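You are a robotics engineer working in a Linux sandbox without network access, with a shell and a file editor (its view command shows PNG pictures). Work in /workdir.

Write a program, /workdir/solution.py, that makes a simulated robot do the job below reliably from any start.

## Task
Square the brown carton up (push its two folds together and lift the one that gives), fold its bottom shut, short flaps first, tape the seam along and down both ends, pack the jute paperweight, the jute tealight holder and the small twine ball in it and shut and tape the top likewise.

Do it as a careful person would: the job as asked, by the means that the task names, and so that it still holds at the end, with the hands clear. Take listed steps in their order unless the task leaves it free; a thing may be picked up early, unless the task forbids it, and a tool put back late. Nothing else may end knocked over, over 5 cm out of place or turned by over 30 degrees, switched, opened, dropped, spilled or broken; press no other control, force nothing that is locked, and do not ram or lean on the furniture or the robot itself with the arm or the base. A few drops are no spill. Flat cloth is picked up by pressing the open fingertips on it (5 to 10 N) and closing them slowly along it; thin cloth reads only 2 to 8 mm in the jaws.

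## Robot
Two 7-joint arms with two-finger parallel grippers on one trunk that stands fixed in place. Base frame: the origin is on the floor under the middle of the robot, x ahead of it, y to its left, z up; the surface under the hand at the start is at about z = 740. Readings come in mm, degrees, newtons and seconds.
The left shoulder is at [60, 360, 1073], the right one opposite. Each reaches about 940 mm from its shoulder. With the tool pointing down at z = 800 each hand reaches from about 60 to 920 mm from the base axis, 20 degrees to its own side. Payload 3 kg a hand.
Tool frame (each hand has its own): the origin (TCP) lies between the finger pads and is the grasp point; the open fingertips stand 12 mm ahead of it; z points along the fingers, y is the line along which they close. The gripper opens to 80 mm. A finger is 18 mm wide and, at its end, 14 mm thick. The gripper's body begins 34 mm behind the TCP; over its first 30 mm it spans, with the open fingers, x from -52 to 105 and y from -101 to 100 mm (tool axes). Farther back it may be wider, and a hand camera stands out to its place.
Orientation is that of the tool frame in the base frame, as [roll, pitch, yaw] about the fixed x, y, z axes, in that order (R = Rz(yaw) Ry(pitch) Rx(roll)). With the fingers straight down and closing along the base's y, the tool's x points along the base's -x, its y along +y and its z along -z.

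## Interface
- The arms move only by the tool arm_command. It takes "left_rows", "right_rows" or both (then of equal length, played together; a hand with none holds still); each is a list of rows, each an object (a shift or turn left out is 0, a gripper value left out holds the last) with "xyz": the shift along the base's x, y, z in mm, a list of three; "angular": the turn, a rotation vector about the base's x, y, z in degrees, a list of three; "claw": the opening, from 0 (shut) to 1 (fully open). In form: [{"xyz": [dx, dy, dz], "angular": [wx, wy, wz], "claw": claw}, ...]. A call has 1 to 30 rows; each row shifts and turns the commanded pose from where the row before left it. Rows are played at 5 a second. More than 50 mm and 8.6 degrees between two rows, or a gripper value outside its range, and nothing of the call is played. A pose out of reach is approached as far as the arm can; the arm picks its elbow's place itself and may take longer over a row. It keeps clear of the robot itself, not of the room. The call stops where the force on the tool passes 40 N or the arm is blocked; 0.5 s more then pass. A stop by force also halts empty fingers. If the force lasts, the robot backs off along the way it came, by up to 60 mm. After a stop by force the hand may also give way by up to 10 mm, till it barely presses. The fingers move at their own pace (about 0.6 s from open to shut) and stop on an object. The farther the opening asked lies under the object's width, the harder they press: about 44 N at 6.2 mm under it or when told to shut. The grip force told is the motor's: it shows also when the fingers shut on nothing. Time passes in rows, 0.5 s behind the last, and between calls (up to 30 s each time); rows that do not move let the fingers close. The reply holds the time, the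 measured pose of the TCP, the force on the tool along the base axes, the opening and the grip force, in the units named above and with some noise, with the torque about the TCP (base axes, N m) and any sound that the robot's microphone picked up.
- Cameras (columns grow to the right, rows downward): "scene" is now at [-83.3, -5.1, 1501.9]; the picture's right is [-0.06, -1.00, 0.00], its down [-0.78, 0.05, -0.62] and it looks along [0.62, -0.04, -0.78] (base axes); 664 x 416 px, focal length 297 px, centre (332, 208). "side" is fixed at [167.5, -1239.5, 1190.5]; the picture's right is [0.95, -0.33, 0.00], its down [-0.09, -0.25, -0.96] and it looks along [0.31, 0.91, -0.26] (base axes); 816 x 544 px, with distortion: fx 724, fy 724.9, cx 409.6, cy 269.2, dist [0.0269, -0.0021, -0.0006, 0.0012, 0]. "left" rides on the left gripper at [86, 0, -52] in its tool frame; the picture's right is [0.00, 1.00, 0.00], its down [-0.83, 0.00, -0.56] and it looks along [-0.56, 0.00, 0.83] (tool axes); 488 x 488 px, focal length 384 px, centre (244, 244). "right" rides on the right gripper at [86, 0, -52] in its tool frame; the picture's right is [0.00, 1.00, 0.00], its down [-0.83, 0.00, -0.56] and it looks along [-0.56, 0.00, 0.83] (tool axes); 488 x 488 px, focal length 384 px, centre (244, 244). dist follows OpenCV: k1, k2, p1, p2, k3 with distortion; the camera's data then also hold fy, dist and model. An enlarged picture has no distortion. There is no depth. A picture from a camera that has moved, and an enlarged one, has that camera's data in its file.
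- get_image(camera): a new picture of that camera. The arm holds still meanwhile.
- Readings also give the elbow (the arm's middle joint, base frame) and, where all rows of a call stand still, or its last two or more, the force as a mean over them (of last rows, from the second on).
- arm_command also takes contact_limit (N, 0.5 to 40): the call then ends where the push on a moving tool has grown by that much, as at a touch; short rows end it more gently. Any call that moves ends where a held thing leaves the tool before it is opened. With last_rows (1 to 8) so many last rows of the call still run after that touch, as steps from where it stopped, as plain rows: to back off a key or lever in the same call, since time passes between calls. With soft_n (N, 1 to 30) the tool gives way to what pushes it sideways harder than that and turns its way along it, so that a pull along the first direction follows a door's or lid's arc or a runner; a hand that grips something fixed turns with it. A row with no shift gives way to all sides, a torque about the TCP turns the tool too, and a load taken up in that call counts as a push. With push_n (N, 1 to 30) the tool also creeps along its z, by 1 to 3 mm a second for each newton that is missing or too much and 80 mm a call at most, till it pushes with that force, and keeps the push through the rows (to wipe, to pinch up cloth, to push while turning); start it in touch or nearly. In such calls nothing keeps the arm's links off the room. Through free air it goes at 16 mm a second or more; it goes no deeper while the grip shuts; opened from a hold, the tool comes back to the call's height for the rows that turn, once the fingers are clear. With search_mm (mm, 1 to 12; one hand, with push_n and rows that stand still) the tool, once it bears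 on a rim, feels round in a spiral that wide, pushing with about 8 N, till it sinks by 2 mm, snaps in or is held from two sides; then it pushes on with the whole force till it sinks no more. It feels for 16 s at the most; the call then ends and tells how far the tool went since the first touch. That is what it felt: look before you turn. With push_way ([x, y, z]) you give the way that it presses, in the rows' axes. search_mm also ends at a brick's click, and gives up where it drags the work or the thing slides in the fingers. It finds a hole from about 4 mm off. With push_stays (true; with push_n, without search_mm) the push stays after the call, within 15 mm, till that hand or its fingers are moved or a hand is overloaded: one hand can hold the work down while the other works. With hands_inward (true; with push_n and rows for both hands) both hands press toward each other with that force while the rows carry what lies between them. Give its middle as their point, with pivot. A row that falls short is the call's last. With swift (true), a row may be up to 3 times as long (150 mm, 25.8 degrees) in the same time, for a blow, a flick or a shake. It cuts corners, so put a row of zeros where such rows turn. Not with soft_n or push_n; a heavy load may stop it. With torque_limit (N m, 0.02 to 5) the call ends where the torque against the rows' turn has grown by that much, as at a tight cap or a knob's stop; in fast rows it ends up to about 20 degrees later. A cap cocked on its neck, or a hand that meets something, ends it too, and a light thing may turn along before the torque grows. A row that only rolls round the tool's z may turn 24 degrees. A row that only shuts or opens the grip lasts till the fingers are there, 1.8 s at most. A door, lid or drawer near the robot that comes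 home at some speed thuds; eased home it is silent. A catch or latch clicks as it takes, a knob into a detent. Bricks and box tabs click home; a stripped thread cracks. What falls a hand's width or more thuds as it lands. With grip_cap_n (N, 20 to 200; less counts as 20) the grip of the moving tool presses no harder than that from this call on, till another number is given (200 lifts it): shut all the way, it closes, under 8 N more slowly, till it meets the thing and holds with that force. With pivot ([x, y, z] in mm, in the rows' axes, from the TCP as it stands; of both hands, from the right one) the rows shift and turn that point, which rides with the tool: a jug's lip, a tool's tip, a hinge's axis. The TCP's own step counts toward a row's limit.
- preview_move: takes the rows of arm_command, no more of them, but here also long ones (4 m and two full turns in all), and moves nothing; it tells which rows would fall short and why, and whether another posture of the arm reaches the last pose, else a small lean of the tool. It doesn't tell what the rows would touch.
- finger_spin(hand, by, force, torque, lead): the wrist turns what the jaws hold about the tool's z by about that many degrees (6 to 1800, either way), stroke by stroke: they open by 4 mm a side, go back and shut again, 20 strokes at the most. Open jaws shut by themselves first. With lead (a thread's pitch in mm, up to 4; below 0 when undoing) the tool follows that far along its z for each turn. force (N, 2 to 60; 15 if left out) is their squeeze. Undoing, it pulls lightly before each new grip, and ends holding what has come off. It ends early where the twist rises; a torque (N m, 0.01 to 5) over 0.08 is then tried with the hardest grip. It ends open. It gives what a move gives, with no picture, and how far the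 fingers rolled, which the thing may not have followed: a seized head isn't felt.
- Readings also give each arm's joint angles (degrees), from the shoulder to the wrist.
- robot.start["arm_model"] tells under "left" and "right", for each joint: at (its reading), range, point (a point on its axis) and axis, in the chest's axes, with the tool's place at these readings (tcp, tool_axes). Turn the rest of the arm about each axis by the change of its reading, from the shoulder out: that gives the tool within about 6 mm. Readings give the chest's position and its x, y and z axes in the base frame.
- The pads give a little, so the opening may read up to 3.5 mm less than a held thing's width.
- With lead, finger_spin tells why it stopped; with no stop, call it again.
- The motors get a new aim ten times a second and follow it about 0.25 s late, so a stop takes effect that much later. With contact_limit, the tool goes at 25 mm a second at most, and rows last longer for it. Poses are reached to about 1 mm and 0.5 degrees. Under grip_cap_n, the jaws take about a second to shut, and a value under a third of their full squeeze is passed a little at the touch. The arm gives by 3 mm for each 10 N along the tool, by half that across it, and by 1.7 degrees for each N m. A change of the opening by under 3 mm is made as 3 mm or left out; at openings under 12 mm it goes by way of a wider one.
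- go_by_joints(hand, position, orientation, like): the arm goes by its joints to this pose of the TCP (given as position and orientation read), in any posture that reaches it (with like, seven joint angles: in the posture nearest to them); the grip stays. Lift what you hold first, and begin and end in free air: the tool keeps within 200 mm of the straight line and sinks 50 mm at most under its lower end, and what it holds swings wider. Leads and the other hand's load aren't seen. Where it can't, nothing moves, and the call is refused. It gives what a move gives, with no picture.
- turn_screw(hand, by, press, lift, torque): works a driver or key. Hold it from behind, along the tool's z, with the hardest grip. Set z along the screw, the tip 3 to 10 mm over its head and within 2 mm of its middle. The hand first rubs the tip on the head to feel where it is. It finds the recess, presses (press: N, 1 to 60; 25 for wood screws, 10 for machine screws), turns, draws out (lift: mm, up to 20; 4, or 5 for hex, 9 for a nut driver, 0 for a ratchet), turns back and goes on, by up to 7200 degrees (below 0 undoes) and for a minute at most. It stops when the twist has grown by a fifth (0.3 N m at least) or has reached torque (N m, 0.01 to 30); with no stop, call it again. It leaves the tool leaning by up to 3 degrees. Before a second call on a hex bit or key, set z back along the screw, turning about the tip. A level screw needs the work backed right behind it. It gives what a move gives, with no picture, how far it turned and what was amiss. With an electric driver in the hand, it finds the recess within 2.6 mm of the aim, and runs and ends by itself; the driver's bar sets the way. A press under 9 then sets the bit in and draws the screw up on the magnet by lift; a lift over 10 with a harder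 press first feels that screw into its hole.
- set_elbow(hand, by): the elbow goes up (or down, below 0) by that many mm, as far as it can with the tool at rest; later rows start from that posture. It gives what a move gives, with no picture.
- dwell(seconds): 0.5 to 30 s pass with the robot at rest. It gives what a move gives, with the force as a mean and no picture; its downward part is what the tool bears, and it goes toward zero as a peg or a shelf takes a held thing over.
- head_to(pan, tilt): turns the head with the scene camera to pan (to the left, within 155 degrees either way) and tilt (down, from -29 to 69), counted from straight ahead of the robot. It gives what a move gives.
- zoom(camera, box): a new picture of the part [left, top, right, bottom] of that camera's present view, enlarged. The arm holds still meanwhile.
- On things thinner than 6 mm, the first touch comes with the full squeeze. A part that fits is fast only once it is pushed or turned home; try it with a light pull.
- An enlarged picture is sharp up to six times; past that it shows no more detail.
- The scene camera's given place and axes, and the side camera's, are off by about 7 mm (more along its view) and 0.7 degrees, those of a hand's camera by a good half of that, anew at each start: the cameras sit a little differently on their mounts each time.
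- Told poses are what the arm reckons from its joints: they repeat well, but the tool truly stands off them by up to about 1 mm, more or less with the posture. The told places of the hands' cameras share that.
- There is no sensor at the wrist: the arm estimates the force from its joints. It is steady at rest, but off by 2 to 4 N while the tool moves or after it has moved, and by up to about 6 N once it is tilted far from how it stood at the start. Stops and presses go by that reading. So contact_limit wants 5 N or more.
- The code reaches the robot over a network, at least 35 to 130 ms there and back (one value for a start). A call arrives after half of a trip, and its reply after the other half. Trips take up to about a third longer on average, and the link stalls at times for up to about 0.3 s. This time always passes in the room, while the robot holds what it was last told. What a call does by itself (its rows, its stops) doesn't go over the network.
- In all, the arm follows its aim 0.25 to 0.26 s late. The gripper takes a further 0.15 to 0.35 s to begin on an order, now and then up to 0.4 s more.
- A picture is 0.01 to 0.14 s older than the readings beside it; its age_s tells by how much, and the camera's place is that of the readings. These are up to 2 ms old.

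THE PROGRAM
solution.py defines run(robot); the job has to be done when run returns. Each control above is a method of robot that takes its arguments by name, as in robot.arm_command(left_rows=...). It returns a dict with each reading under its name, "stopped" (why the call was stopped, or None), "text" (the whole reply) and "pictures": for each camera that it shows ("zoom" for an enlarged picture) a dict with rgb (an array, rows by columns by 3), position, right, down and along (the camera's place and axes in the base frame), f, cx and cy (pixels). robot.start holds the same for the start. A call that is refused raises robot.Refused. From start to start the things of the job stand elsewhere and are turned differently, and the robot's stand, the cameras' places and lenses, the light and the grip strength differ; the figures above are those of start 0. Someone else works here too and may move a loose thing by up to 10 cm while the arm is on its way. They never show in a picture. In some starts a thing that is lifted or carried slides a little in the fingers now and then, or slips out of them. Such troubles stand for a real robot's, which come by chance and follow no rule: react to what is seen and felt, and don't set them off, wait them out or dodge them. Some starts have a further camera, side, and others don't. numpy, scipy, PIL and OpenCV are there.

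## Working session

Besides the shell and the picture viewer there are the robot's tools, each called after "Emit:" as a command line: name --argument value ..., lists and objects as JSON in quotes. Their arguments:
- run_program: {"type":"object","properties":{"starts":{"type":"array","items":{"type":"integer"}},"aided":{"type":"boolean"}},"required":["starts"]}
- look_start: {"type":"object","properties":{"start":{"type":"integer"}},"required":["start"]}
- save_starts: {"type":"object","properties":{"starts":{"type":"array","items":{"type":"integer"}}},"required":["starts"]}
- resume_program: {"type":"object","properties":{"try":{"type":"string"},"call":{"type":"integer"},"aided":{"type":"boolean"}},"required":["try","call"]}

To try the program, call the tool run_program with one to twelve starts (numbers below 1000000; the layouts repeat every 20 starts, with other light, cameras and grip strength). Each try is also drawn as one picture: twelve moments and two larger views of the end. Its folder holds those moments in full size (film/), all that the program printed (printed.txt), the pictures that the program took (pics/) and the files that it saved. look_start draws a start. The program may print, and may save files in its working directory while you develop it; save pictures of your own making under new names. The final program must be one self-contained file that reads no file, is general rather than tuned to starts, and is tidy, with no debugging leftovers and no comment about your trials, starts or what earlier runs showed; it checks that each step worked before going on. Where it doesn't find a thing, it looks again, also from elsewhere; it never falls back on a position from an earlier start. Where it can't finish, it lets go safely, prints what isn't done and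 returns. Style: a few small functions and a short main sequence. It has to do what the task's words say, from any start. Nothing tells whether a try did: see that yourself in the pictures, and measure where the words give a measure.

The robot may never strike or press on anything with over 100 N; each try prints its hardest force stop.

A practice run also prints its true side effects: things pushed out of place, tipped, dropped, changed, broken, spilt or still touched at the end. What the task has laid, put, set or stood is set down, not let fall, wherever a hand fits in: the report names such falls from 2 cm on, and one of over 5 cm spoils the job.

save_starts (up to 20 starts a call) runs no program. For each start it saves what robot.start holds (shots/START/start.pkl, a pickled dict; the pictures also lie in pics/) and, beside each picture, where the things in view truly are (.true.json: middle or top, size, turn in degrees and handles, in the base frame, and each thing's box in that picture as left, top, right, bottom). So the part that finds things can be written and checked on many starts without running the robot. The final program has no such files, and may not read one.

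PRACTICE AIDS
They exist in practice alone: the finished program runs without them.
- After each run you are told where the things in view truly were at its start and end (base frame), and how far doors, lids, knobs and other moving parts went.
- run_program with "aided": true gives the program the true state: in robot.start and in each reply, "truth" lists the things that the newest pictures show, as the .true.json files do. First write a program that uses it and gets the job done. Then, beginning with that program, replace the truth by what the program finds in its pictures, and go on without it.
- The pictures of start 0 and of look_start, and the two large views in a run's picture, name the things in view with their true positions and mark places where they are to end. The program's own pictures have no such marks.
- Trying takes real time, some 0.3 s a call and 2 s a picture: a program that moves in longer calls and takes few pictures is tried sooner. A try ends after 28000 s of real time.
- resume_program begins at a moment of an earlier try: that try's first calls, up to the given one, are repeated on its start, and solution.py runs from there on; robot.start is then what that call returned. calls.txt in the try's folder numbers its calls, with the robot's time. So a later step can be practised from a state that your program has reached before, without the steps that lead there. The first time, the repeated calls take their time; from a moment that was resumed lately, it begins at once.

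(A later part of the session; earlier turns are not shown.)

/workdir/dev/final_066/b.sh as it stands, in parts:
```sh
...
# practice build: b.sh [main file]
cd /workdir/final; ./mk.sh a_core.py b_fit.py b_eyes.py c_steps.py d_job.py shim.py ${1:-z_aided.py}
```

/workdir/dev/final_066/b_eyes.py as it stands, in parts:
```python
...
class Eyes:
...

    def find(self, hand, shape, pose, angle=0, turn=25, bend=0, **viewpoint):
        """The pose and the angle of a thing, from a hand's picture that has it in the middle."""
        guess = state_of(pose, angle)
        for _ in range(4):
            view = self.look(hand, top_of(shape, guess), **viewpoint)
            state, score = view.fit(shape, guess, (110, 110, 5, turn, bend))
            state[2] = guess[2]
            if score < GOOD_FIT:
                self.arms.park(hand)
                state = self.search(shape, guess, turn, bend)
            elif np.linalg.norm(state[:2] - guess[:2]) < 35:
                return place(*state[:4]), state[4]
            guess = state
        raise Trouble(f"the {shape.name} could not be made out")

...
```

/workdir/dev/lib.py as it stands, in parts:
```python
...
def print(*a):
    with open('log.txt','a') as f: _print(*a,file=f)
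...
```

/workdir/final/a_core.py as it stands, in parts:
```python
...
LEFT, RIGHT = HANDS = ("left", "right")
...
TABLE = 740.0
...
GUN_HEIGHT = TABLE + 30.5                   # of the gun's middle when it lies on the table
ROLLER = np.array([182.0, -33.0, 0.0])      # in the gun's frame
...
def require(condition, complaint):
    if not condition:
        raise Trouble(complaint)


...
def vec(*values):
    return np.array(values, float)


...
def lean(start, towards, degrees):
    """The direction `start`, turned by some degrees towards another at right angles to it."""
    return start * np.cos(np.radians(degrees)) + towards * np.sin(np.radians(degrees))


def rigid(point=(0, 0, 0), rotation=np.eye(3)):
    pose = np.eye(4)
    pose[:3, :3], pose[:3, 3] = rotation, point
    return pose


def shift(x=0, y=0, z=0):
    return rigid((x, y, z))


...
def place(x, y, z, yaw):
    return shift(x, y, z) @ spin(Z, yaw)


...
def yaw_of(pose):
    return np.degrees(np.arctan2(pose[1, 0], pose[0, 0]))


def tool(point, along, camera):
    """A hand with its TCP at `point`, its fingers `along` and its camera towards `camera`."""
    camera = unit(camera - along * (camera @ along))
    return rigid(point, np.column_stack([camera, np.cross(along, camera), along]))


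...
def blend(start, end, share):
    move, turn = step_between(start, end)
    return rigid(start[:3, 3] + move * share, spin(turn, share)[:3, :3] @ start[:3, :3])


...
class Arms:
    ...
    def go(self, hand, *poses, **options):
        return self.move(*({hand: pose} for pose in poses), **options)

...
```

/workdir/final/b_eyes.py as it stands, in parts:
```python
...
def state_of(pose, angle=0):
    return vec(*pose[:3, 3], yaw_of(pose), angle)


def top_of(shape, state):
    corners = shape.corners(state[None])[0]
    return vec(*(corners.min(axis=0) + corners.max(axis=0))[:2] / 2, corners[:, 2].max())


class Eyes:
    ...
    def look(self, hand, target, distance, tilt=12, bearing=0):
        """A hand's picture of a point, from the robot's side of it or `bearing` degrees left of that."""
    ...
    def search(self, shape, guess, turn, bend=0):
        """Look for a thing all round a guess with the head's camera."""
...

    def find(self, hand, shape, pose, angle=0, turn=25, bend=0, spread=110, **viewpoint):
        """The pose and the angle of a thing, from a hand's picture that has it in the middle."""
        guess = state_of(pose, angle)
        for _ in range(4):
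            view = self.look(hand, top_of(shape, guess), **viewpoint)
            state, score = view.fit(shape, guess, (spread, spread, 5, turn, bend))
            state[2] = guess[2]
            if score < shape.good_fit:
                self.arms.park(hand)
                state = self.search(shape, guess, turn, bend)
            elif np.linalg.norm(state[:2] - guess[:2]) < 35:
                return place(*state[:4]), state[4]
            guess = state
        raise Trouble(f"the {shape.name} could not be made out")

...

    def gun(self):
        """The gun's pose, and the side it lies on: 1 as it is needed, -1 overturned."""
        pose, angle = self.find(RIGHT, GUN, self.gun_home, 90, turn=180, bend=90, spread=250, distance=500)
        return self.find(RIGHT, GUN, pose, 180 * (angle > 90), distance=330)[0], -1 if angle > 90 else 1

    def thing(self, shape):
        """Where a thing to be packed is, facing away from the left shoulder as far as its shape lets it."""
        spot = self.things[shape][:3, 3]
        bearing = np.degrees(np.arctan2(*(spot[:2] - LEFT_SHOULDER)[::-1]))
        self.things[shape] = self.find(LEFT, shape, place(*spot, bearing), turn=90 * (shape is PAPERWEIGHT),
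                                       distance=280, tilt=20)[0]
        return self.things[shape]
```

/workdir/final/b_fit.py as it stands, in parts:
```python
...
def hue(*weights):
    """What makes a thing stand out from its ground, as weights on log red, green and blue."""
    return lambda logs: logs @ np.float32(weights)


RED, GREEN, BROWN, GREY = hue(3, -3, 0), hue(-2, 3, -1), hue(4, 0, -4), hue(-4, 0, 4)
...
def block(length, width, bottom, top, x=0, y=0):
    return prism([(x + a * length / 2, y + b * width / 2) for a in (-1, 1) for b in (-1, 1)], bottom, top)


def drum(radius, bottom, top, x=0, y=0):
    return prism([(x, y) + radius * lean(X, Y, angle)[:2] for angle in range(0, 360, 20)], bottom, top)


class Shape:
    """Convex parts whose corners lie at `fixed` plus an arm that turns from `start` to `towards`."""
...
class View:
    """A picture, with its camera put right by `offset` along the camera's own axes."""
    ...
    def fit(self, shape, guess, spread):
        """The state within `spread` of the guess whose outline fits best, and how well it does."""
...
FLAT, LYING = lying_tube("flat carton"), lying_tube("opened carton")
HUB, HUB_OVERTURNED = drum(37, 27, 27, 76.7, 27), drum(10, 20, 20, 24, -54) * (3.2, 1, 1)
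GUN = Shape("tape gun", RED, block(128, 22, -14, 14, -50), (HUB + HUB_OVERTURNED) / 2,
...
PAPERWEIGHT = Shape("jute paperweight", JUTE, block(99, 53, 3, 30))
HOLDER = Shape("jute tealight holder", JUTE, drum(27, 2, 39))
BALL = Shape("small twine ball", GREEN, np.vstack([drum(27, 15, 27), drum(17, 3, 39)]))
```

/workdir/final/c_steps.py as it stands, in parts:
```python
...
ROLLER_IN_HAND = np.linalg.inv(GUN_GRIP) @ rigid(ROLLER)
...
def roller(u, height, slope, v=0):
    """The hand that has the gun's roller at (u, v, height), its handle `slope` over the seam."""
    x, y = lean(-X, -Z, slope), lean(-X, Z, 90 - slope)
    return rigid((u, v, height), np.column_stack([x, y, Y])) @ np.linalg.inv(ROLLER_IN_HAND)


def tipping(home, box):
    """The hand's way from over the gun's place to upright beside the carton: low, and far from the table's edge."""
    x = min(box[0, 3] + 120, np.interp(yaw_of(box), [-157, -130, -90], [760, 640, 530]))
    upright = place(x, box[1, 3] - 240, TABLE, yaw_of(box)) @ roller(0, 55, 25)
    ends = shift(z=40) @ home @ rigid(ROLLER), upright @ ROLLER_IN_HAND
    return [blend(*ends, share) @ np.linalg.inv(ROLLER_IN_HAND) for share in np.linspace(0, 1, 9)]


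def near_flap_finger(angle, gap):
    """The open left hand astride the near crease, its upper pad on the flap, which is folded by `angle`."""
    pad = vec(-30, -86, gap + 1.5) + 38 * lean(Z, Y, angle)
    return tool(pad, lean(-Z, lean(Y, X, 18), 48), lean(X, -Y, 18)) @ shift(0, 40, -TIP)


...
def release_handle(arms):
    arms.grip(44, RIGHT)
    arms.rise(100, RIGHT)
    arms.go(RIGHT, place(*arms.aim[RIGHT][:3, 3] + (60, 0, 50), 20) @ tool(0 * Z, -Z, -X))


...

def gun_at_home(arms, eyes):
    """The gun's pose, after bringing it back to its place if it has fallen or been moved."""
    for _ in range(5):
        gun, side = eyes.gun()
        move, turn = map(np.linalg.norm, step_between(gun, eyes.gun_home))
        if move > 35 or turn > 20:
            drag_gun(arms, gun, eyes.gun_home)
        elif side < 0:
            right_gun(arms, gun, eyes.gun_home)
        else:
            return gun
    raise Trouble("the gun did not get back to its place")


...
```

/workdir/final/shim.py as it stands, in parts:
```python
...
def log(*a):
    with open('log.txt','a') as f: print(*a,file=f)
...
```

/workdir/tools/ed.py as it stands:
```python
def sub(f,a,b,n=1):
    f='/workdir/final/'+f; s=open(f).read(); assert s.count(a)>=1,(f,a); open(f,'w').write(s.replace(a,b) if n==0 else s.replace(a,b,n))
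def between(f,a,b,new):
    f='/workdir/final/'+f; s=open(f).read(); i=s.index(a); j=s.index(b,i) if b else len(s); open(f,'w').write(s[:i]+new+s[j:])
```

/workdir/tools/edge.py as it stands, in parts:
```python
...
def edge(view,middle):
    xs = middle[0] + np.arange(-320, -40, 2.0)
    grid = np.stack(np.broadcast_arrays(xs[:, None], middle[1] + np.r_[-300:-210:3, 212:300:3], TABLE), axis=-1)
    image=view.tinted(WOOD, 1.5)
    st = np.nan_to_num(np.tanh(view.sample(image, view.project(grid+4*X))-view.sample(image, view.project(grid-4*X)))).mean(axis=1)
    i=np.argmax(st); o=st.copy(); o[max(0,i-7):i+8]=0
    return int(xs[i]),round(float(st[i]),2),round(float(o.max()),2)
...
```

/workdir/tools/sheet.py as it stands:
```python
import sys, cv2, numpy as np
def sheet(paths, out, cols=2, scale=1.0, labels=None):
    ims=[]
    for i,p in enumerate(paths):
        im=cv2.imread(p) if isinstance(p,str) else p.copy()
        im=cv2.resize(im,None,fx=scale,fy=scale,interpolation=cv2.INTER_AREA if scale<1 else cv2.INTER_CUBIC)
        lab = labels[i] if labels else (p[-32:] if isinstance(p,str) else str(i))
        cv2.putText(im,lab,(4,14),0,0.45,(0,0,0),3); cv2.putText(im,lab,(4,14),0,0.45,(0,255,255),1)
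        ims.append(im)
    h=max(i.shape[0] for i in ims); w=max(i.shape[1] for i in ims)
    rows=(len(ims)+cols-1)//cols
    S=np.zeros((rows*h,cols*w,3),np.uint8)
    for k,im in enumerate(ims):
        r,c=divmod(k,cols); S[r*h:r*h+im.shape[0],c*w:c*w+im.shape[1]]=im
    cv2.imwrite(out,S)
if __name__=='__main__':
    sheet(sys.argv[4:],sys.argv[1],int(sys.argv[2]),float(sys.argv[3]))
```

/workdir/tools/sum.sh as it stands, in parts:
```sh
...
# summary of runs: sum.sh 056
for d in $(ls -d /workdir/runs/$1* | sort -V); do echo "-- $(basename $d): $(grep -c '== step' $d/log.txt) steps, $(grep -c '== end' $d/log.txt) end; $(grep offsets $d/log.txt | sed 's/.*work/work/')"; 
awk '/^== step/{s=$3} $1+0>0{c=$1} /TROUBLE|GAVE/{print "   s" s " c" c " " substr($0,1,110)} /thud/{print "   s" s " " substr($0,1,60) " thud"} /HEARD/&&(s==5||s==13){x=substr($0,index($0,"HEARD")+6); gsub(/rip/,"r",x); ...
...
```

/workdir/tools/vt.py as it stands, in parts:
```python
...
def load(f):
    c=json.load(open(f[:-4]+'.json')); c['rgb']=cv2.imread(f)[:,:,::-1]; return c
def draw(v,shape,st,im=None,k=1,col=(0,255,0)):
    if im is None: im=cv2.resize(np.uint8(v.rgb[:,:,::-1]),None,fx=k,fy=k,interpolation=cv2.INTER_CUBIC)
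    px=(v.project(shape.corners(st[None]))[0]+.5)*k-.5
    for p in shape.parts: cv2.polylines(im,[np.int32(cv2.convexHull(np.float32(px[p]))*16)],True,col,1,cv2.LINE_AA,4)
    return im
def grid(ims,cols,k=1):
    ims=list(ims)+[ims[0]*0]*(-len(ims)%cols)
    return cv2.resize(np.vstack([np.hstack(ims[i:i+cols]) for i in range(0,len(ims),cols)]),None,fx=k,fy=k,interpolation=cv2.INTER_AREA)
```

Emit:
run_program --starts '[1,7,9]' --aided true

```text
start 1: the program ran to its end; ended at 359 s after 281 calls; force stops 0; side effects: none; picture: runs/069_start1/film.png
truly, at the start (base frame, mm): jute paperweight middle [431.0, 269.0, 765.0], turned -32.0 degrees; brown carton inside top [375.0, -90.0, 828.0], turned -90.0 degrees; jute tealight holder middle [378.0, 184.0, 769.0], turned -32.0 degrees; small twine ball middle [483.0, 354.0, 770.0], turned -32.0 degrees; carton leaflet middle [715.0, -145.0, 873.0], turned -90.0 degrees; brown carton back top flap middle [514.0, -260.0, 752.0], turned to 0.0 degrees (shut 90.0, open 0.0); brown carton front top flap middle [514.0, -90.0, 742.0], turned to 0.0 degrees (shut 90.0, open 0.0); brown carton left top flap middle [510.0, -55.0, 749.0], turned to 0.0 degrees (shut 90.0, open 0.0); brown carton back wall middle [420.0, -260.0, 752.0], turned to 178.0 degrees (shut 90.0, open 0.0); project board middle [431.0, 269.0, 744.0], turned -32.0 degrees; brown carton left wall middle [420.0, -55.0, 749.0], turned to 2.0 degrees (shut 90.0, open 0.0); red tape gun middle [450.0, -479.0, 769.0], turned 0.0 degrees; brown carton back bottom flap middle [326.0, -260.0, 752.0], turned to 0.0 degrees (shut 90.0, open 0.0); brown carton front bottom flap middle [326.0, -90.0, 742.0], turned to 0.0 degrees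 (shut 90.0, open 0.0); brown carton left bottom flap middle [330.0, -55.0, 749.0], turned to 0.0 degrees (shut 90.0, open 0.0)
truly, at the end (base frame, mm): brown carton middle [414.0, -73.0, 742.0], turned -86.0 degrees; jute paperweight middle [431.0, 269.0, 765.0], turned -32.0 degrees; brown carton inside top [369.0, -76.0, 828.0], turned -86.0 degrees; jute tealight holder middle [378.0, 184.0, 769.0], turned -32.0 degrees; small twine ball middle [483.0, 354.0, 770.0], turned -32.0 degrees; red tape gun middle [506.0, -527.0, 786.0], turned 91.0 degrees; lining kit tray middle [560.0, 758.0, 758.0], turned -90.0 degrees
truly, parts that move: brown carton back top flap turns from 90 (shut) to 0 (open) degrees: 0 at the start, 0 to 0 on the way, 0 at the end; brown carton front top flap turns from 90 (shut) to 0 (open) degrees: 0 at the start, 0 to 0 on the way, 0 at the end; brown carton left top flap turns from 90 (shut) to 0 (open) degrees: 0 at the start, 0 to 0 on the way, 0 at the end; brown carton back wall turns from 90 (shut) to 0 (open) degrees: 178 at the start, 178 to 178 on the way, 178 at the end; brown carton left wall turns from 90 (shut) to 0 (open) degrees: 2 at the start, 2 to 2 on the way, 2 at the end; brown carton back bottom flap turns from 90 (shut) to 0 (open) degrees: 0 at the start, 0 to 0 on the way, 0 at the end; brown carton front bottom flap turns from 90 (shut) to 0 (open) degrees: 0 at the start, 0 to 0 on the way, 0 at the end; brown carton left bottom flap turns from 90 (shut) to 0 (open) degrees: 0 at the start, 0 to 0 on the way, 0 at the end

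start 7: the program ran to its end; ended at 577 s after 455 calls; force stops 0; side effects: none; picture: runs/069_start7/film.png
truly, at the start (base frame, mm): brown carton middle [470.0, -140.0, 742.0], turned -90.0 degrees; jute paperweight middle [566.0, 148.0, 765.0], turned 98.0 degrees; brown carton inside top [425.0, -140.0, 828.0], turned -90.0 degrees; jute tealight holder middle [665.0, 162.0, 769.0], turned 98.0 degrees; small twine ball middle [467.0, 134.0, 770.0], turned 98.0 degrees; brown carton left wall middle [470.0, -105.0, 749.0], turned to 2.0 degrees (shut 90.0, open 0.0); brown carton front top flap middle [564.0, -140.0, 742.0], turned to 0.0 degrees (shut 90.0, open 0.0); brown carton left top flap middle [560.0, -105.0, 749.0], turned to 0.0 degrees (shut 90.0, open 0.0); brown carton back wall middle [470.0, -310.0, 752.0], turned to 178.0 degrees (shut 90.0, open 0.0); brown carton back top flap middle [564.0, -310.0, 752.0], turned to 0.0 degrees (shut 90.0, open 0.0); brown carton front bottom flap middle [376.0, -140.0, 742.0], turned to 0.0 degrees (shut 90.0, open 0.0); brown carton left bottom flap middle [380.0, -105.0, 749.0], turned to 0.0 degrees (shut 90.0, open 0.0); brown carton back bottom flap middle [376.0, -310.0, 752.0], turned to 0.0 degrees (shut 90.0, open 0.0); project board middle [566.0, 148.0, 744.0], turned 98.0 degrees; carton leaflet middle [765.0, -195.0, 873.0], turned -90.0 degrees; red tape gun middle [500.0, -530.0, 769.0], turned 0.0 degrees
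truly, at the end (base frame, mm): brown carton middle [469.0, -134.0, 746.0], turned -89.0 degrees; jute paperweight middle [566.0, 148.0, 765.0], turned 98.0 degrees; brown carton inside top [424.0, -138.0, 833.0], turned -89.0 degrees; jute tealight holder middle [665.0, 162.0, 769.0], turned 98.0 degrees; small twine ball middle [467.0, 134.0, 770.0], turned 98.0 degrees; red tape gun middle [508.0, -323.0, 800.0], turned -90.0 degrees; brown carton right bottom flap middle [381.0, -340.0, 742.0], turned to 0.1 degrees (shut 90.0, open 0.0); lining kit tray middle [610.0, 708.0, 758.0], turned -90.0 degrees; brown carton back bottom flap middle [376.0, -305.0, 750.0], turned to 0.3 degrees (shut 90.0, open 0.0); brown carton right wall middle [470.0, -339.0, 742.0], turned to 2.0 degrees (shut 90.0, open 0.0)
truly, parts that move: brown carton left wall turns from 90 (shut) to 0 (open) degrees: 2 at the start, 2 to 2 on the way, 2 at the end; brown carton front top flap turns from 90 (shut) to 0 (open) degrees: 0 at the start, 0 to 0 on the way, -0 at the end; brown carton left top flap turns from 90 (shut) to 0 (open) degrees: 0 at the start, 0 to 0 on the way, 0 at the end; brown carton back wall turns from 90 (shut) to 0 (open) degrees: 178 at the start, 178 to 178 on the way, 178 at the end; brown carton back top flap turns from 90 (shut) to 0 (open) degrees: 0 at the start, 0 to 0.2 on the way, 0.2 at the end; brown carton front bottom flap turns from 90 (shut) to 0 (open) degrees: 0 at the start, 0 to 0 on the way, -0 at the end; brown carton left bottom flap turns from 90 (shut) to 0 (open) degrees: 0 at the start, 0 to 0.1 on the way, 0.1 at the end; brown carton back bottom flap turns from 90 (shut) to 0 (open) degrees: 0 at the start, 0 to 0.3 on the way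, 0.3 at the end

start 9: the program ran to its end; ended at 553 s after 410 calls; force stops 0; side effects: none; picture: runs/069_start9/film.png
truly, at the start (base frame, mm): brown carton middle [547.0, -174.0, 742.0], turned -72.0 degrees; jute paperweight middle [628.0, 199.0, 765.0], turned -84.0 degrees; brown carton inside top [504.0, -188.0, 828.0], turned -72.0 degrees; jute tealight holder middle [528.0, 188.0, 769.0], turned -84.0 degrees; small twine ball middle [727.0, 209.0, 770.0], turned -84.0 degrees; brown carton left bottom flap middle [450.0, -169.0, 749.0], turned to 0.0 degrees (shut 90.0, open 0.0); brown carton front bottom flap middle [458.0, -203.0, 742.0], turned to 0.0 degrees (shut 90.0, open 0.0); project board middle [628.0, 199.0, 744.0], turned -84.0 degrees; brown carton left wall middle [536.0, -141.0, 749.0], turned to 2.0 degrees (shut 90.0, open 0.0); brown carton back bottom flap middle [511.0, -365.0, 752.0], turned to 0.0 degrees (shut 90.0, open 0.0); brown carton back wall middle [600.0, -335.0, 752.0], turned to 178.0 degrees (shut 90.0, open 0.0); brown carton right bottom flap middle [525.0, -397.0, 745.0], turned to -0.0 degrees (shut 90.0, open 0.0); brown carton right wall middle [611.0, -369.0, 745.0], turned to 2.0 degrees (shut 90.0, open 0.0); brown carton left top flap middle [621.0, -113.0, 749.0], turned to 0.0 degrees (shut 90.0, open 0.0); brown carton front top flap middle [636.0, -145.0, 742.0], turned to 0.0 degrees (shut 90.0, open 0.0); brown carton back top flap middle [689.0, -306.0, 752.0], turned to 0.0 degrees (shut 90.0, open 0.0)
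truly, at the end (base frame, mm): brown carton middle [565.0, -109.0, 746.0], turned -84.0 degrees; jute paperweight middle [628.0, 199.0, 765.0], turned -84.0 degrees; brown carton inside top [521.0, -117.0, 833.0], turned -84.0 degrees; jute tealight holder middle [528.0, 188.0, 769.0], turned -84.0 degrees; small twine ball middle [727.0, 209.0, 770.0], turned -84.0 degrees; red tape gun middle [563.0, -368.0, 797.0], turned -101.0 degrees
truly, parts that move: brown carton left bottom flap turns from 90 (shut) to 0 (open) degrees: 0 at the start, -0.1 to 0.2 on the way, -0 at the end; brown carton front bottom flap turns from 90 (shut) to 0 (open) degrees: 0 at the start, 0 to 0.4 on the way, 0.3 at the end; brown carton left wall turns from 90 (shut) to 0 (open) degrees: 2 at the start, 2 to 2 on the way, 2 at the end; brown carton back bottom flap turns from 90 (shut) to 0 (open) degrees: 0 at the start, 0 to 0.3 on the way, 0 at the end; brown carton back wall turns from 90 (shut) to 0 (open) degrees: 178 at the start, 178 to 178 on the way, 178 at the end; brown carton right bottom flap turns from 90 (shut) to 0 (open) degrees: -0 at the start, -0 to 0.3 on the way, 0.3 at the end; brown carton right wall turns from 90 (shut) to 0 (open) degrees: 2 at the start, 2 to 2 on the way, 2 at the end; brown carton left top flap turns from 90 (shut) to 0 (open) degrees: 0 at the start, 0 to 0.6 on the way, 0.6 at the end
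```

```bash
cd /workdir; for s in 1 7 9; do echo "-- $s $(grep offsets runs/069_start$s/log.txt | sed 's/.*work/work/')"; grep "DROP" runs/069_start$s/log.txt | cut -c1-130; done
```

```text
-- 1 work [ 385. -170.] flat [ 390.  -166.5]
DROP low4 home [ 409. -497.] [ 363. -538.  769.] yaw 24 tilt 0
DROP low6 home [ 409. -497.] [ 425. -545.  769.] yaw 45 tilt 0
DROP low8 home [ 409. -497.] [ 506. -527.  786.] yaw 91 tilt 90
DROPFAIL r3 the tape gun could not be made out
DROPFAIL r6 the tape gun could not be made out
DROPFAIL r10 the tape gun was not found
-- 7 work [ 385. -170.] flat [ 440.  -215.6]
DROP low4 home [ 458. -547.] [ 427. -645.  769.] yaw 41 tilt 0
DROP low6 home [ 458. -547.] [ 510. -616.  767.] yaw 95 tilt 176
DROP low8 home [ 458. -547.] unseen
DROPFAIL r3 the tape gun could not be made out
DROPFAIL r6 the tape gun could not be made out
DROPFAIL r10 the tape gun could not be made out
DROPFAIL r5 the tape gun could not be made out
DROPFAIL r8 the tape gun could not be made out
DROPFAIL end the tape gun could not be made out
-- 9 work [ 501.2 -210.5] flat [ 466.6 -241.8]
DROP low4 home [ 592. -533.] [ 535. -567.  769.] yaw 45 tilt 0
DROP low6 home [ 592. -533.] [ 488. -522.  770.] yaw 36 tilt 2
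DROP low8 home [ 592. -533.] [ 508. -577.  769.] yaw 78 tilt 0
DROP r3 home [ 592. -533.] [ 563. -368.  797.] yaw -101 tilt 92
DROPFAIL r6 the tape gun could not be made out
DROPFAIL r10 the tape gun could not be made out
DROPFAIL r5 the tape gun could not be made out
DROPFAIL r8 the tape gun could not be made out
DROPFAIL end the tape gun could not be made out
```

```bash
cd /workdir; python3 tools/sheet.py view/a.png 3 0.7 $(ls runs/069_start1/pics/*right.png | tail -1) $(ls runs/069_start7/pics/*right.png | tail -1) $(ls runs/069_start9/pics/*right.png | tail -1); cat tools/vt.py | head -40
```

```text
import sys,json,pickle,time,glob
sys.path.insert(0,'/workdir')
exec(open('/workdir/final/a_core.py').read()+open('/workdir/final/b_fit.py').read())
np.set_printoptions(precision=1,suppress=True,linewidth=200)
def load(f):
    c=json.load(open(f[:-4]+'.json')); c['rgb']=cv2.imread(f)[:,:,::-1]; return c
def draw(v,shape,st,im=None,k=1,col=(0,255,0)):
    if im is None: im=cv2.resize(np.uint8(v.rgb[:,:,::-1]),None,fx=k,fy=k,interpolation=cv2.INTER_CUBIC)
    px=(v.project(shape.corners(st[None]))[0]+.5)*k-.5
    for p in shape.parts: cv2.polylines(im,[np.int32(cv2.convexHull(np.float32(px[p]))*16)],True,col,1,cv2.LINE_AA,4)
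    return im
def grid(ims,cols,k=1):
    ims=list(ims)+[ims[0]*0]*(-len(ims)%cols)
    return cv2.resize(np.vstack([np.hstack(ims[i:i+cols]) for i in range(0,len(ims),cols)]),None,fx=k,fy=k,interpolation=cv2.INTER_AREA)
```

View /workdir/view/a.png

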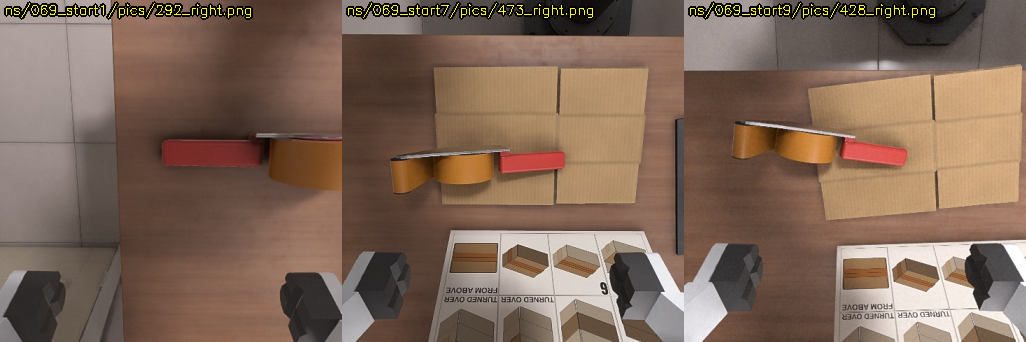

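```bash
cd /workdir && cat > /tmp/e.py <<'P'
exec(open('/workdir/tools/ed.py').read())
between('b_fit.py','HUB, HUB_OVERTURNED','BOARD = ','''HANDLE = block(128, 22, -14, 14, -50)
GUN = Shape("tape gun", RED, HANDLE, drum(37, 27, 27, 76.7, 27), good_fit=0.45)
OVERTURNED = Shape("tape gun", RED, HANDLE, drum(10, 20, 20, 24, -54) * (3.2, 1, 1), good_fit=0.45)
ON_EDGE = Shape("tape gun", BROWN, block(128, 36, -22, 2, -50), drum(53, -24, 24, 76.7, 28)[:, [0, 2, 1]], good_fit=0.45)
''')
between('b_eyes.py','    def gun(self):','    def thing(','''    def gun(self):
        """The gun's pose, and the shape that it shows: GUN as it is needed, else OVERTURNED or ON_EDGE."""
        guess = state_of(self.gun_home)
        for distance in (540, 460, 400):
            view = self.look(RIGHT, top_of(GUN, guess), distance)
            fits = [(*view.fit(shape, guess, (distance / 2, distance / 2, 0, 180, 0)), shape)
                    for shape in (GUN, OVERTURNED, ON_EDGE)]
            guess, score, shape = max(fits, key=lambda fit: fit[1])
            if score > 0.8:
                break
        return self.find(RIGHT, shape, place(*guess[:4]), distance=330)[0], shape

''')
sub('b_eyes.py','angle=0, turn=25, bend=0, spread=110, **viewpoint','angle=0, turn=25, bend=0, **viewpoint')
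sub('b_eyes.py','(spread, spread, 5, turn, bend)','(110, 110, 5, turn, bend)')
sub('c_steps.py','''def gun_at_home(''','''def topple_gun(arms, gun):
    """Push the gun, which stands on edge, over on to its side."""
    ahead = Y * np.sign(gun[:3, 1] @ lean(X, Y, 20))
    start, end = (gun @ tool(vec(77, 0, 75) + ahead * along, -Z, -ahead) for along in (-58, 30))
    arms.go(RIGHT, shift(z=120) @ start, jaws=30)
    require(not arms.go(RIGHT, start, contact_limit=10), "the hand met the gun")
    arms.go(RIGHT, end, step=8)
    release_handle(arms)


def gun_at_home(''')
sub('c_steps.py','''    for _ in range(5):
        gun, side = eyes.gun()''','''    for _ in range(6):
        gun, shape = eyes.gun()''')
sub('c_steps.py','''        if move > 35 or turn > 20:
''','''        if shape is ON_EDGE:
            topple_gun(arms, gun)
        elif move > 35 or turn > 20:
''')
sub('c_steps.py','elif side < 0:','elif shape is OVERTURNED:')
between('c_steps.py','def tipping(','def near_flap_finger(','''def tipping(home, box):
    """The hand's way from over the gun's place to upright beside the carton: low, and far from the table's edge."""
    x, y = min(box[0, 3] + 120, np.interp(yaw_of(box), [-157, -130, -90], [760, 640, 530])), box[1, 3] - 240
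    stations = (shift(z=40) @ home @ rigid(ROLLER), place(x + 90, y, GUN_HEIGHT + 40, max(0, yaw_of(box) + 140)),
                place(x, y, TABLE, yaw_of(box)) @ roller(0, 55, 50) @ ROLLER_IN_HAND)
    return [blend(start, end, share) @ np.linalg.inv(ROLLER_IN_HAND)
            for start, end in zip(stations, stations[1:]) for share in np.linspace(0, 1, 5)]


''')
P
python3 /tmp/e.py; cat > /tmp/t.py <<'P'
exec(open('/workdir/tools/vt.py').read())
import re
for run in ('069_start1','069_start7','069_start9'):
    fs=sorted(glob.glob(f'/workdir/runs/{run}/pics/*right.png')); seen=[]
    for f in fs:
        c=load(f); p=np.array(c['position'])
        if p[2]<1260 or p[1]>-400: continue
        v=View(c); a=np.array(c['along']); g=p+a*(770-p[2])/a[2]
        r=[v.fit(s,(g[0],g[1],770.5,0,0),(270,270,0,180,0)) for s in (GUN,OVERTURNED,ON_EDGE)]
        b=int(np.argmax([x[1] for x in r])); key=(b,)+tuple((r[b][0][:2]/25).round())
        if key in seen: continue
        seen.append(key); print(run[4:],f[-13:-10],['%.2f'%x[1] for x in r],b,r[b][0][[0,1,3]].round())
P
time python3 /tmp/t.py
```

```text
start1 055 ['0.87', '0.59', '0.35'] 0 [ 415. -495.   -0.]
start1 088 ['0.84', '0.58', '0.38'] 0 [ 338. -569.   25.]
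start1 135 ['0.87', '0.63', '0.49'] 0 [ 414. -584.   45.]
start1 180 ['0.39', '0.44', '0.46'] 2 [ 513. -566.   88.]
start1 186 ['0.19', '0.47', '0.54'] 2 [ 518. -562.   84.]
start7 055 ['0.86', '0.64', '0.37'] 0 [ 454. -549.   -0.]
start7 089 ['0.86', '0.59', '0.46'] 0 [ 404. -684.   41.]
start7 136 ['0.36', '0.65', '0.35'] 1 [ 487. -661.   96.]
start7 148 ['0.38', '0.64', '0.38'] 1 [ 487. -672.   96.]
start7 165 ['0.45', '0.75', '0.26'] 1 [ 456. -543.    6.]
start7 185 ['0.81', '0.60', '0.32'] 0 [ 513. -558.  -31.]
start7 225 ['0.23', '0.43', '0.36'] 1 [ 522. -310.  -81.]
start9 054 ['0.85', '0.64', '0.39'] 0 [ 587. -528.    5.]
start9 088 ['0.83', '0.56', '0.44'] 0 [ 514. -602.   45.]
start9 135 ['0.83', '0.65', '0.43'] 0 [ 461. -555.   36.]
start9 180 ['0.83', '0.59', '0.35'] 0 [ 513. -615.   79.]
start9 183 ['0.83', '0.60', '0.37'] 0 [ 512. -615.   79.]
start9 223 ['0.33', '0.35', '0.69'] 2 [ 568. -325.  -99.]
real	0m57.206s
user	0m54.779s
sys	0m3.883s
```

```bash
cd /workdir && cat > /tmp/t.py <<'P'
exec(open('/workdir/tools/vt.py').read())
roll=drum(53, -24, 24, 76.7, 28)[:, [0, 2, 1]]
V={'a':ON_EDGE,
 'b':Shape('',BROWN,block(128,36,-22,2,-50),np.vstack([roll,block(10,48,10,11,180)])),
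 'c':Shape('',BROWN,block(128,36,-16,4,-50),np.vstack([roll,block(10,48,0,1,170)])),
 'd':Shape('',hue(4,-1.5,-2.5),block(128,36,-16,4,-50),np.vstack([roll,block(10,48,0,1,170)])),
 'e':Shape('',hue(6,0,-6),block(128,36,-16,4,-50),np.vstack([roll,block(10,48,0,1,170)]))}
ims=[]
for run,ns in (('069_start1',(180,186,55,135)),('069_start7',(225,473,136,165)),('069_start9',(223,428,180))):
    for n in ns:
        c=load(f'/workdir/runs/{run}/pics/{n:03d}_right.png'); p=np.array(c['position'])
        v=View(c); a=np.array(c['along']); g=p+a*(770-p[2])/a[2]
        r={k:v.fit(s,(g[0],g[1],770.5,0,0),(270,270,0,180,0)) for k,s in V.items()}
        print(run[4:],n,' '.join('%s %.2f %s'%(k,x[1],x[0][[0,1,3]].round().astype(int)) for k,x in r.items()))
        if n in(180,225,473,223) and (n,run)!=(180,'069_start9'): ims.append(draw(v,V['c'],r['c'][0]))
cv2.imwrite('view/a.png',grid(ims,4,.55))
P
python3 /tmp/t.py
```

```text
start1 180 a 0.46 [ 513 -566   88] b 0.42 [ 513 -563   88] c 0.49 [ 511 -570   88] d 0.46 [ 512 -568   88] e 0.56 [ 511 -570   89]
start1 186 a 0.54 [ 518 -562   84] b 0.57 [ 512 -562   89] c 0.51 [ 517 -561   83] d 0.50 [ 517 -561   84] e 0.59 [ 517 -561   84]
start1 55 a 0.35 [ 418 -496    3] b 0.32 [ 416 -498    2] c 0.31 [ 416 -496    3] d 0.32 [ 417 -500    0] e 0.36 [ 416 -495    3]
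start1 135 a 0.49 [ 405 -576   59] b 0.36 [ 405 -575   59] c 0.37 [ 405 -575   59] d 0.37 [ 405 -575   59] e 0.43 [ 405 -575   59]
start7 225 a 0.36 [ 535 -314  100] b 0.35 [ 541 -345  100] c 0.35 [ 540 -343   99] d 0.29 [ 536 -316   99] e 0.40 [ 539 -343   99]
start7 473 a 0.67 [ 513 -288  -86] b 0.69 [ 513 -288  -86] c 0.68 [ 513 -287  -86] d 0.68 [ 513 -287  -86] e 0.74 [ 512 -288  -86]
start7 136 a 0.35 [ 452 -633  -83] b 0.23 [ 562 -646  -84] c 0.32 [ 447 -607  -81] d 0.24 [ 559 -645  -85] e 0.37 [ 447 -607  -80]
start7 165 a 0.26 [ 447 -567  -15] b 0.22 [ 455 -570  -15] c 0.23 [ 454 -569  -15] d 0.19 [ 458 -562  -10] e 0.27 [ 454 -569  -15]
start9 223 a 0.69 [ 568 -325  -99] b 0.61 [ 568 -327  -99] c 0.68 [ 571 -308  -99] d 0.66 [ 571 -308  -99] e 0.76 [ 570 -308  -99]
start9 428 a 0.68 [ 571 -327  -98] b 0.71 [ 571 -329  -98] c 0.68 [ 571 -327  -98] d 0.68 [ 571 -327  -98] e 0.75 [ 571 -327  -98]
start9 180 a 0.35 [ 505 -613   88] b 0.26 [ 446 -656   88] c 0.28 [ 505 -612   80] d 0.28 [ 505 -612   88] e 0.30 [ 505 -612   88]
```

View /workdir/view/a.png

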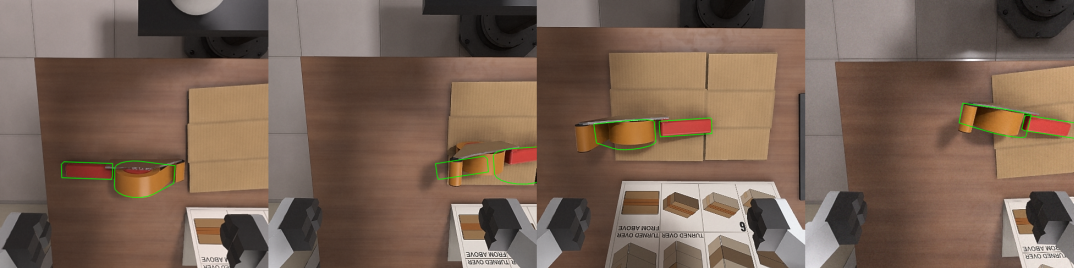

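```bash
cd /workdir && cat runs/06[3-6]*/log.txt | grep "   fit " | python3 -c "
import sys,re,collections,numpy as np
D=collections.defaultdict(list)
for l in sys.stdin:
    m=re.match(r' *fit ([a-z ]+) ([-0-9.]+)',l); D[m[1]].append(float(m[2]))
for k,v in D.items(): v=np.sort(v); print(k,len(v),v[:5],np.median(v))
"; cat > /tmp/t.py <<'P'
exec(open('/workdir/tools/vt.py').read())
import re,os
ims=[]
for run in ('066_start8','066_start13','066_start15','066_start16','066_start17','066_start18','065_start3','065_start9','065_start10','065_start11'):
    L=open(f'/workdir/runs/{run}/log.txt').read(); c12=int(re.search(r'== step 12 at call (\d+)',L)[1])
    row=[l.split('|') for l in open(f'/workdir/runs/{run}/fits.txt') if int(l.split('|')[0])>c12][0]
    box=place(*eval(row[4])[:2],843.5,eval(row[4])[3])
    for f in sorted(glob.glob(f'/workdir/runs/{run}/pics/*left.png'))[::-1]:
        c=load(f)
        if int(c['rgb'].sum(dtype=float))==int(row[7]): break
    v=View(c); v.eye=np.array(eval(row[6])); o=[]; im=None
    for s,u,yaw in ((PAPERWEIGHT,-90,90),(HOLDER,80,0),(BALL,0,0)):
        g=box@place(u,21,748-843.5,yaw); st,sc=v.fit(s,(*g[:3,3],np.degrees(np.arctan2(g[1,0],g[0,0])),0),(40,40,0,20*(yaw>0),0)); o.append('%.2f %s'%(sc,(np.linalg.inv(box)@np.r_[st[:3],1])[:2].round())); im=draw(v,s,st,im)
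    print(run,f[-12:],*o); ims.append(im[60:400])
cv2.imwrite('view/a.png',grid(ims[:6],3,.7))
P
python3 /tmp/t.py
```

```text
flat carton 141 [0.46 0.46 0.47 0.48 0.52] 0.61
tape gun 85 [0.04 0.18 0.19 0.24 0.36] 0.81
board 105 [0.57 0.57 0.59 0.62 0.62] 0.81
opened carton 55 [0.47 0.47 0.47 0.48 0.48] 0.6
open carton 125 [0.12 0.17 0.2  0.2  0.25] 0.66
folded carton 100 [0.47 0.48 0.48 0.48 0.49] 0.62
jute paperweight 15 [0.57 0.69 0.69 0.7  0.73] 0.75
jute tealight holder 35 [0.66 0.69 0.74 0.75 0.75] 0.88
small twine ball 34 [0.49 0.5  0.51 0.51 0.52] 0.54
066_start8 512_left.png 0.18 [-122.   56.] 0.28 [74. 10.] 0.54 [-5. 11.]
066_start13 511_left.png 0.20 [-78.  -4.] 0.48 [78. 30.] 0.60 [-2. 18.]
066_start15 408_left.png 0.26 [-98. -15.] 0.46 [81. 30.] 0.61 [ 1. 19.]
066_start16 447_left.png 0.21 [-77. -12.] 0.47 [81. 30.] 0.61 [ 1. 19.]
066_start17 526_left.png 0.17 [-77.  -2.] 0.47 [80. 32.] 0.63 [ 1. 21.]
066_start18 432_left.png 0.22 [-78.  -7.] 0.55 [77. 29.] 0.66 [-2. 19.]
065_start3 441_left.png 0.19 [-78. -10.] 0.45 [79. 27.] 0.61 [-0. 19.]
065_start9 408_left.png 0.18 [-81. -10.] 0.37 [79. 30.] 0.58 [ 1. 19.]
065_start10 478_left.png 0.19 [-77. -10.] 0.38 [76. 29.] 0.59 [ 1. 20.]
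065_start11 437_left.png 0.20 [-77.  -7.] 0.50 [83. 30.] 0.62 [ 0. 19.]
```

View /workdir/view/a.png

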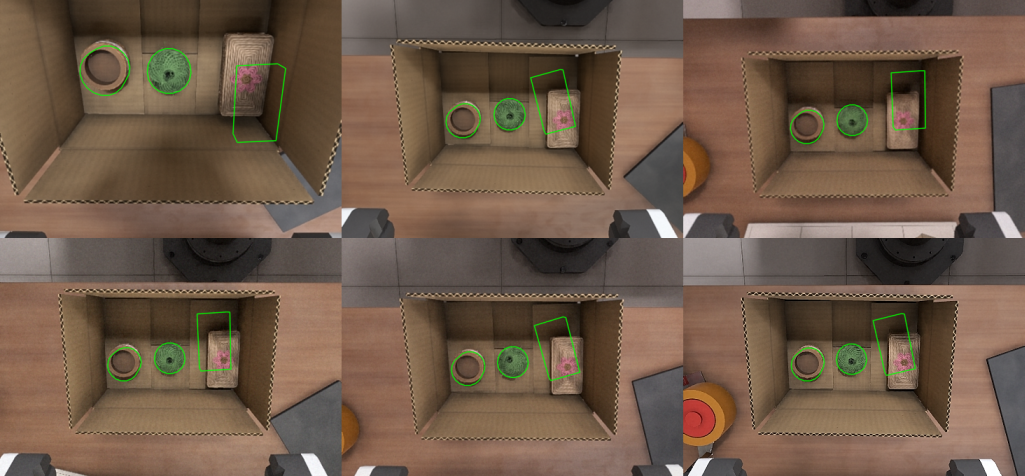

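```bash
cd /workdir && cat > /tmp/t.py <<'P'
exec(open('/workdir/tools/vt.py').read())
import re,os
for run in ('066_start8','066_start13','066_start16','066_start17','065_start3','065_start9','065_start10'):
  L=open(f'/workdir/runs/{run}/log.txt').read(); out=[]
  for step in (7,9,11,12):
    c12=int(re.search(r'== step %d at call (\d+)'%step,L)[1])
    row=[l.split('|') for l in open(f'/workdir/runs/{run}/fits.txt') if int(l.split('|')[0])>c12][0]
    box=place(*eval(row[4])[:2],843.5,eval(row[4])[3])
    for f in sorted(glob.glob(f'/workdir/runs/{run}/pics/*left.png'))[::-1]:
        c=load(f)
        if int(c['rgb'].sum(dtype=float))==int(row[7]): break
    v=View(c); v.eye=np.array(eval(row[6])); o=[]
    for s,t in ((PAPERWEIGHT,hue(6,-18,12)),(HOLDER,hue(6,-18,12)),(BALL,GREEN)):
        s=Shape('',t,s.fixed); g=box@place(0,0,748-843.5,90)
        st,sc=v.fit(s,(*g[:3,3],np.degrees(np.arctan2(g[1,0],g[0,0])),0),(100,100,0,90*(len(s.fixed)==8),0)); o.append('%2d@%d'%(sc*100,(np.linalg.inv(box)@np.r_[st[:3],1])[0]))
    out.append(' '.join(o))
  print(run[-7:],' | '.join(out))
P
python3 /tmp/t.py
```

```text
_start8 37@-90 19@-90  1@-91 | 72@-89 40@-88  7@-96 | 71@-95 42@-94  7@-100 | 63@-100 35@-99 54@-4
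start13 37@-89 21@-88  1@-90 | 85@-91 57@-90  7@-92 | 84@-97 63@-97  7@-98 | 87@-97 57@-97 59@-2
start16 37@-88 25@-87  3@79 | 72@-89 57@-87  8@-93 | 80@-95 57@-94  7@-56 | 71@-95 59@-94 61@0
start17 38@-87 24@-86  1@-73 | 88@-90 61@-89  8@-94 | 84@-96 62@-95 10@-95 | 87@-96 61@-96 63@1
_start3 33@-87 19@-87  3@-50 | 86@-89 55@-88  8@-94 | 69@-96 54@-94  7@-57 | 77@-96 52@-94 61@0
_start9 37@-90 31@-86  9@-78 | 79@-92 65@-92 10@-92 | 64@-98 55@-99  8@-60 | 51@-98 41@-99 57@0
start10 39@-88 25@-88  1@-92 | 88@-89 50@-88 10@-92 | 82@-95 54@-95  9@-96 | 80@-95 46@-96 59@1
```

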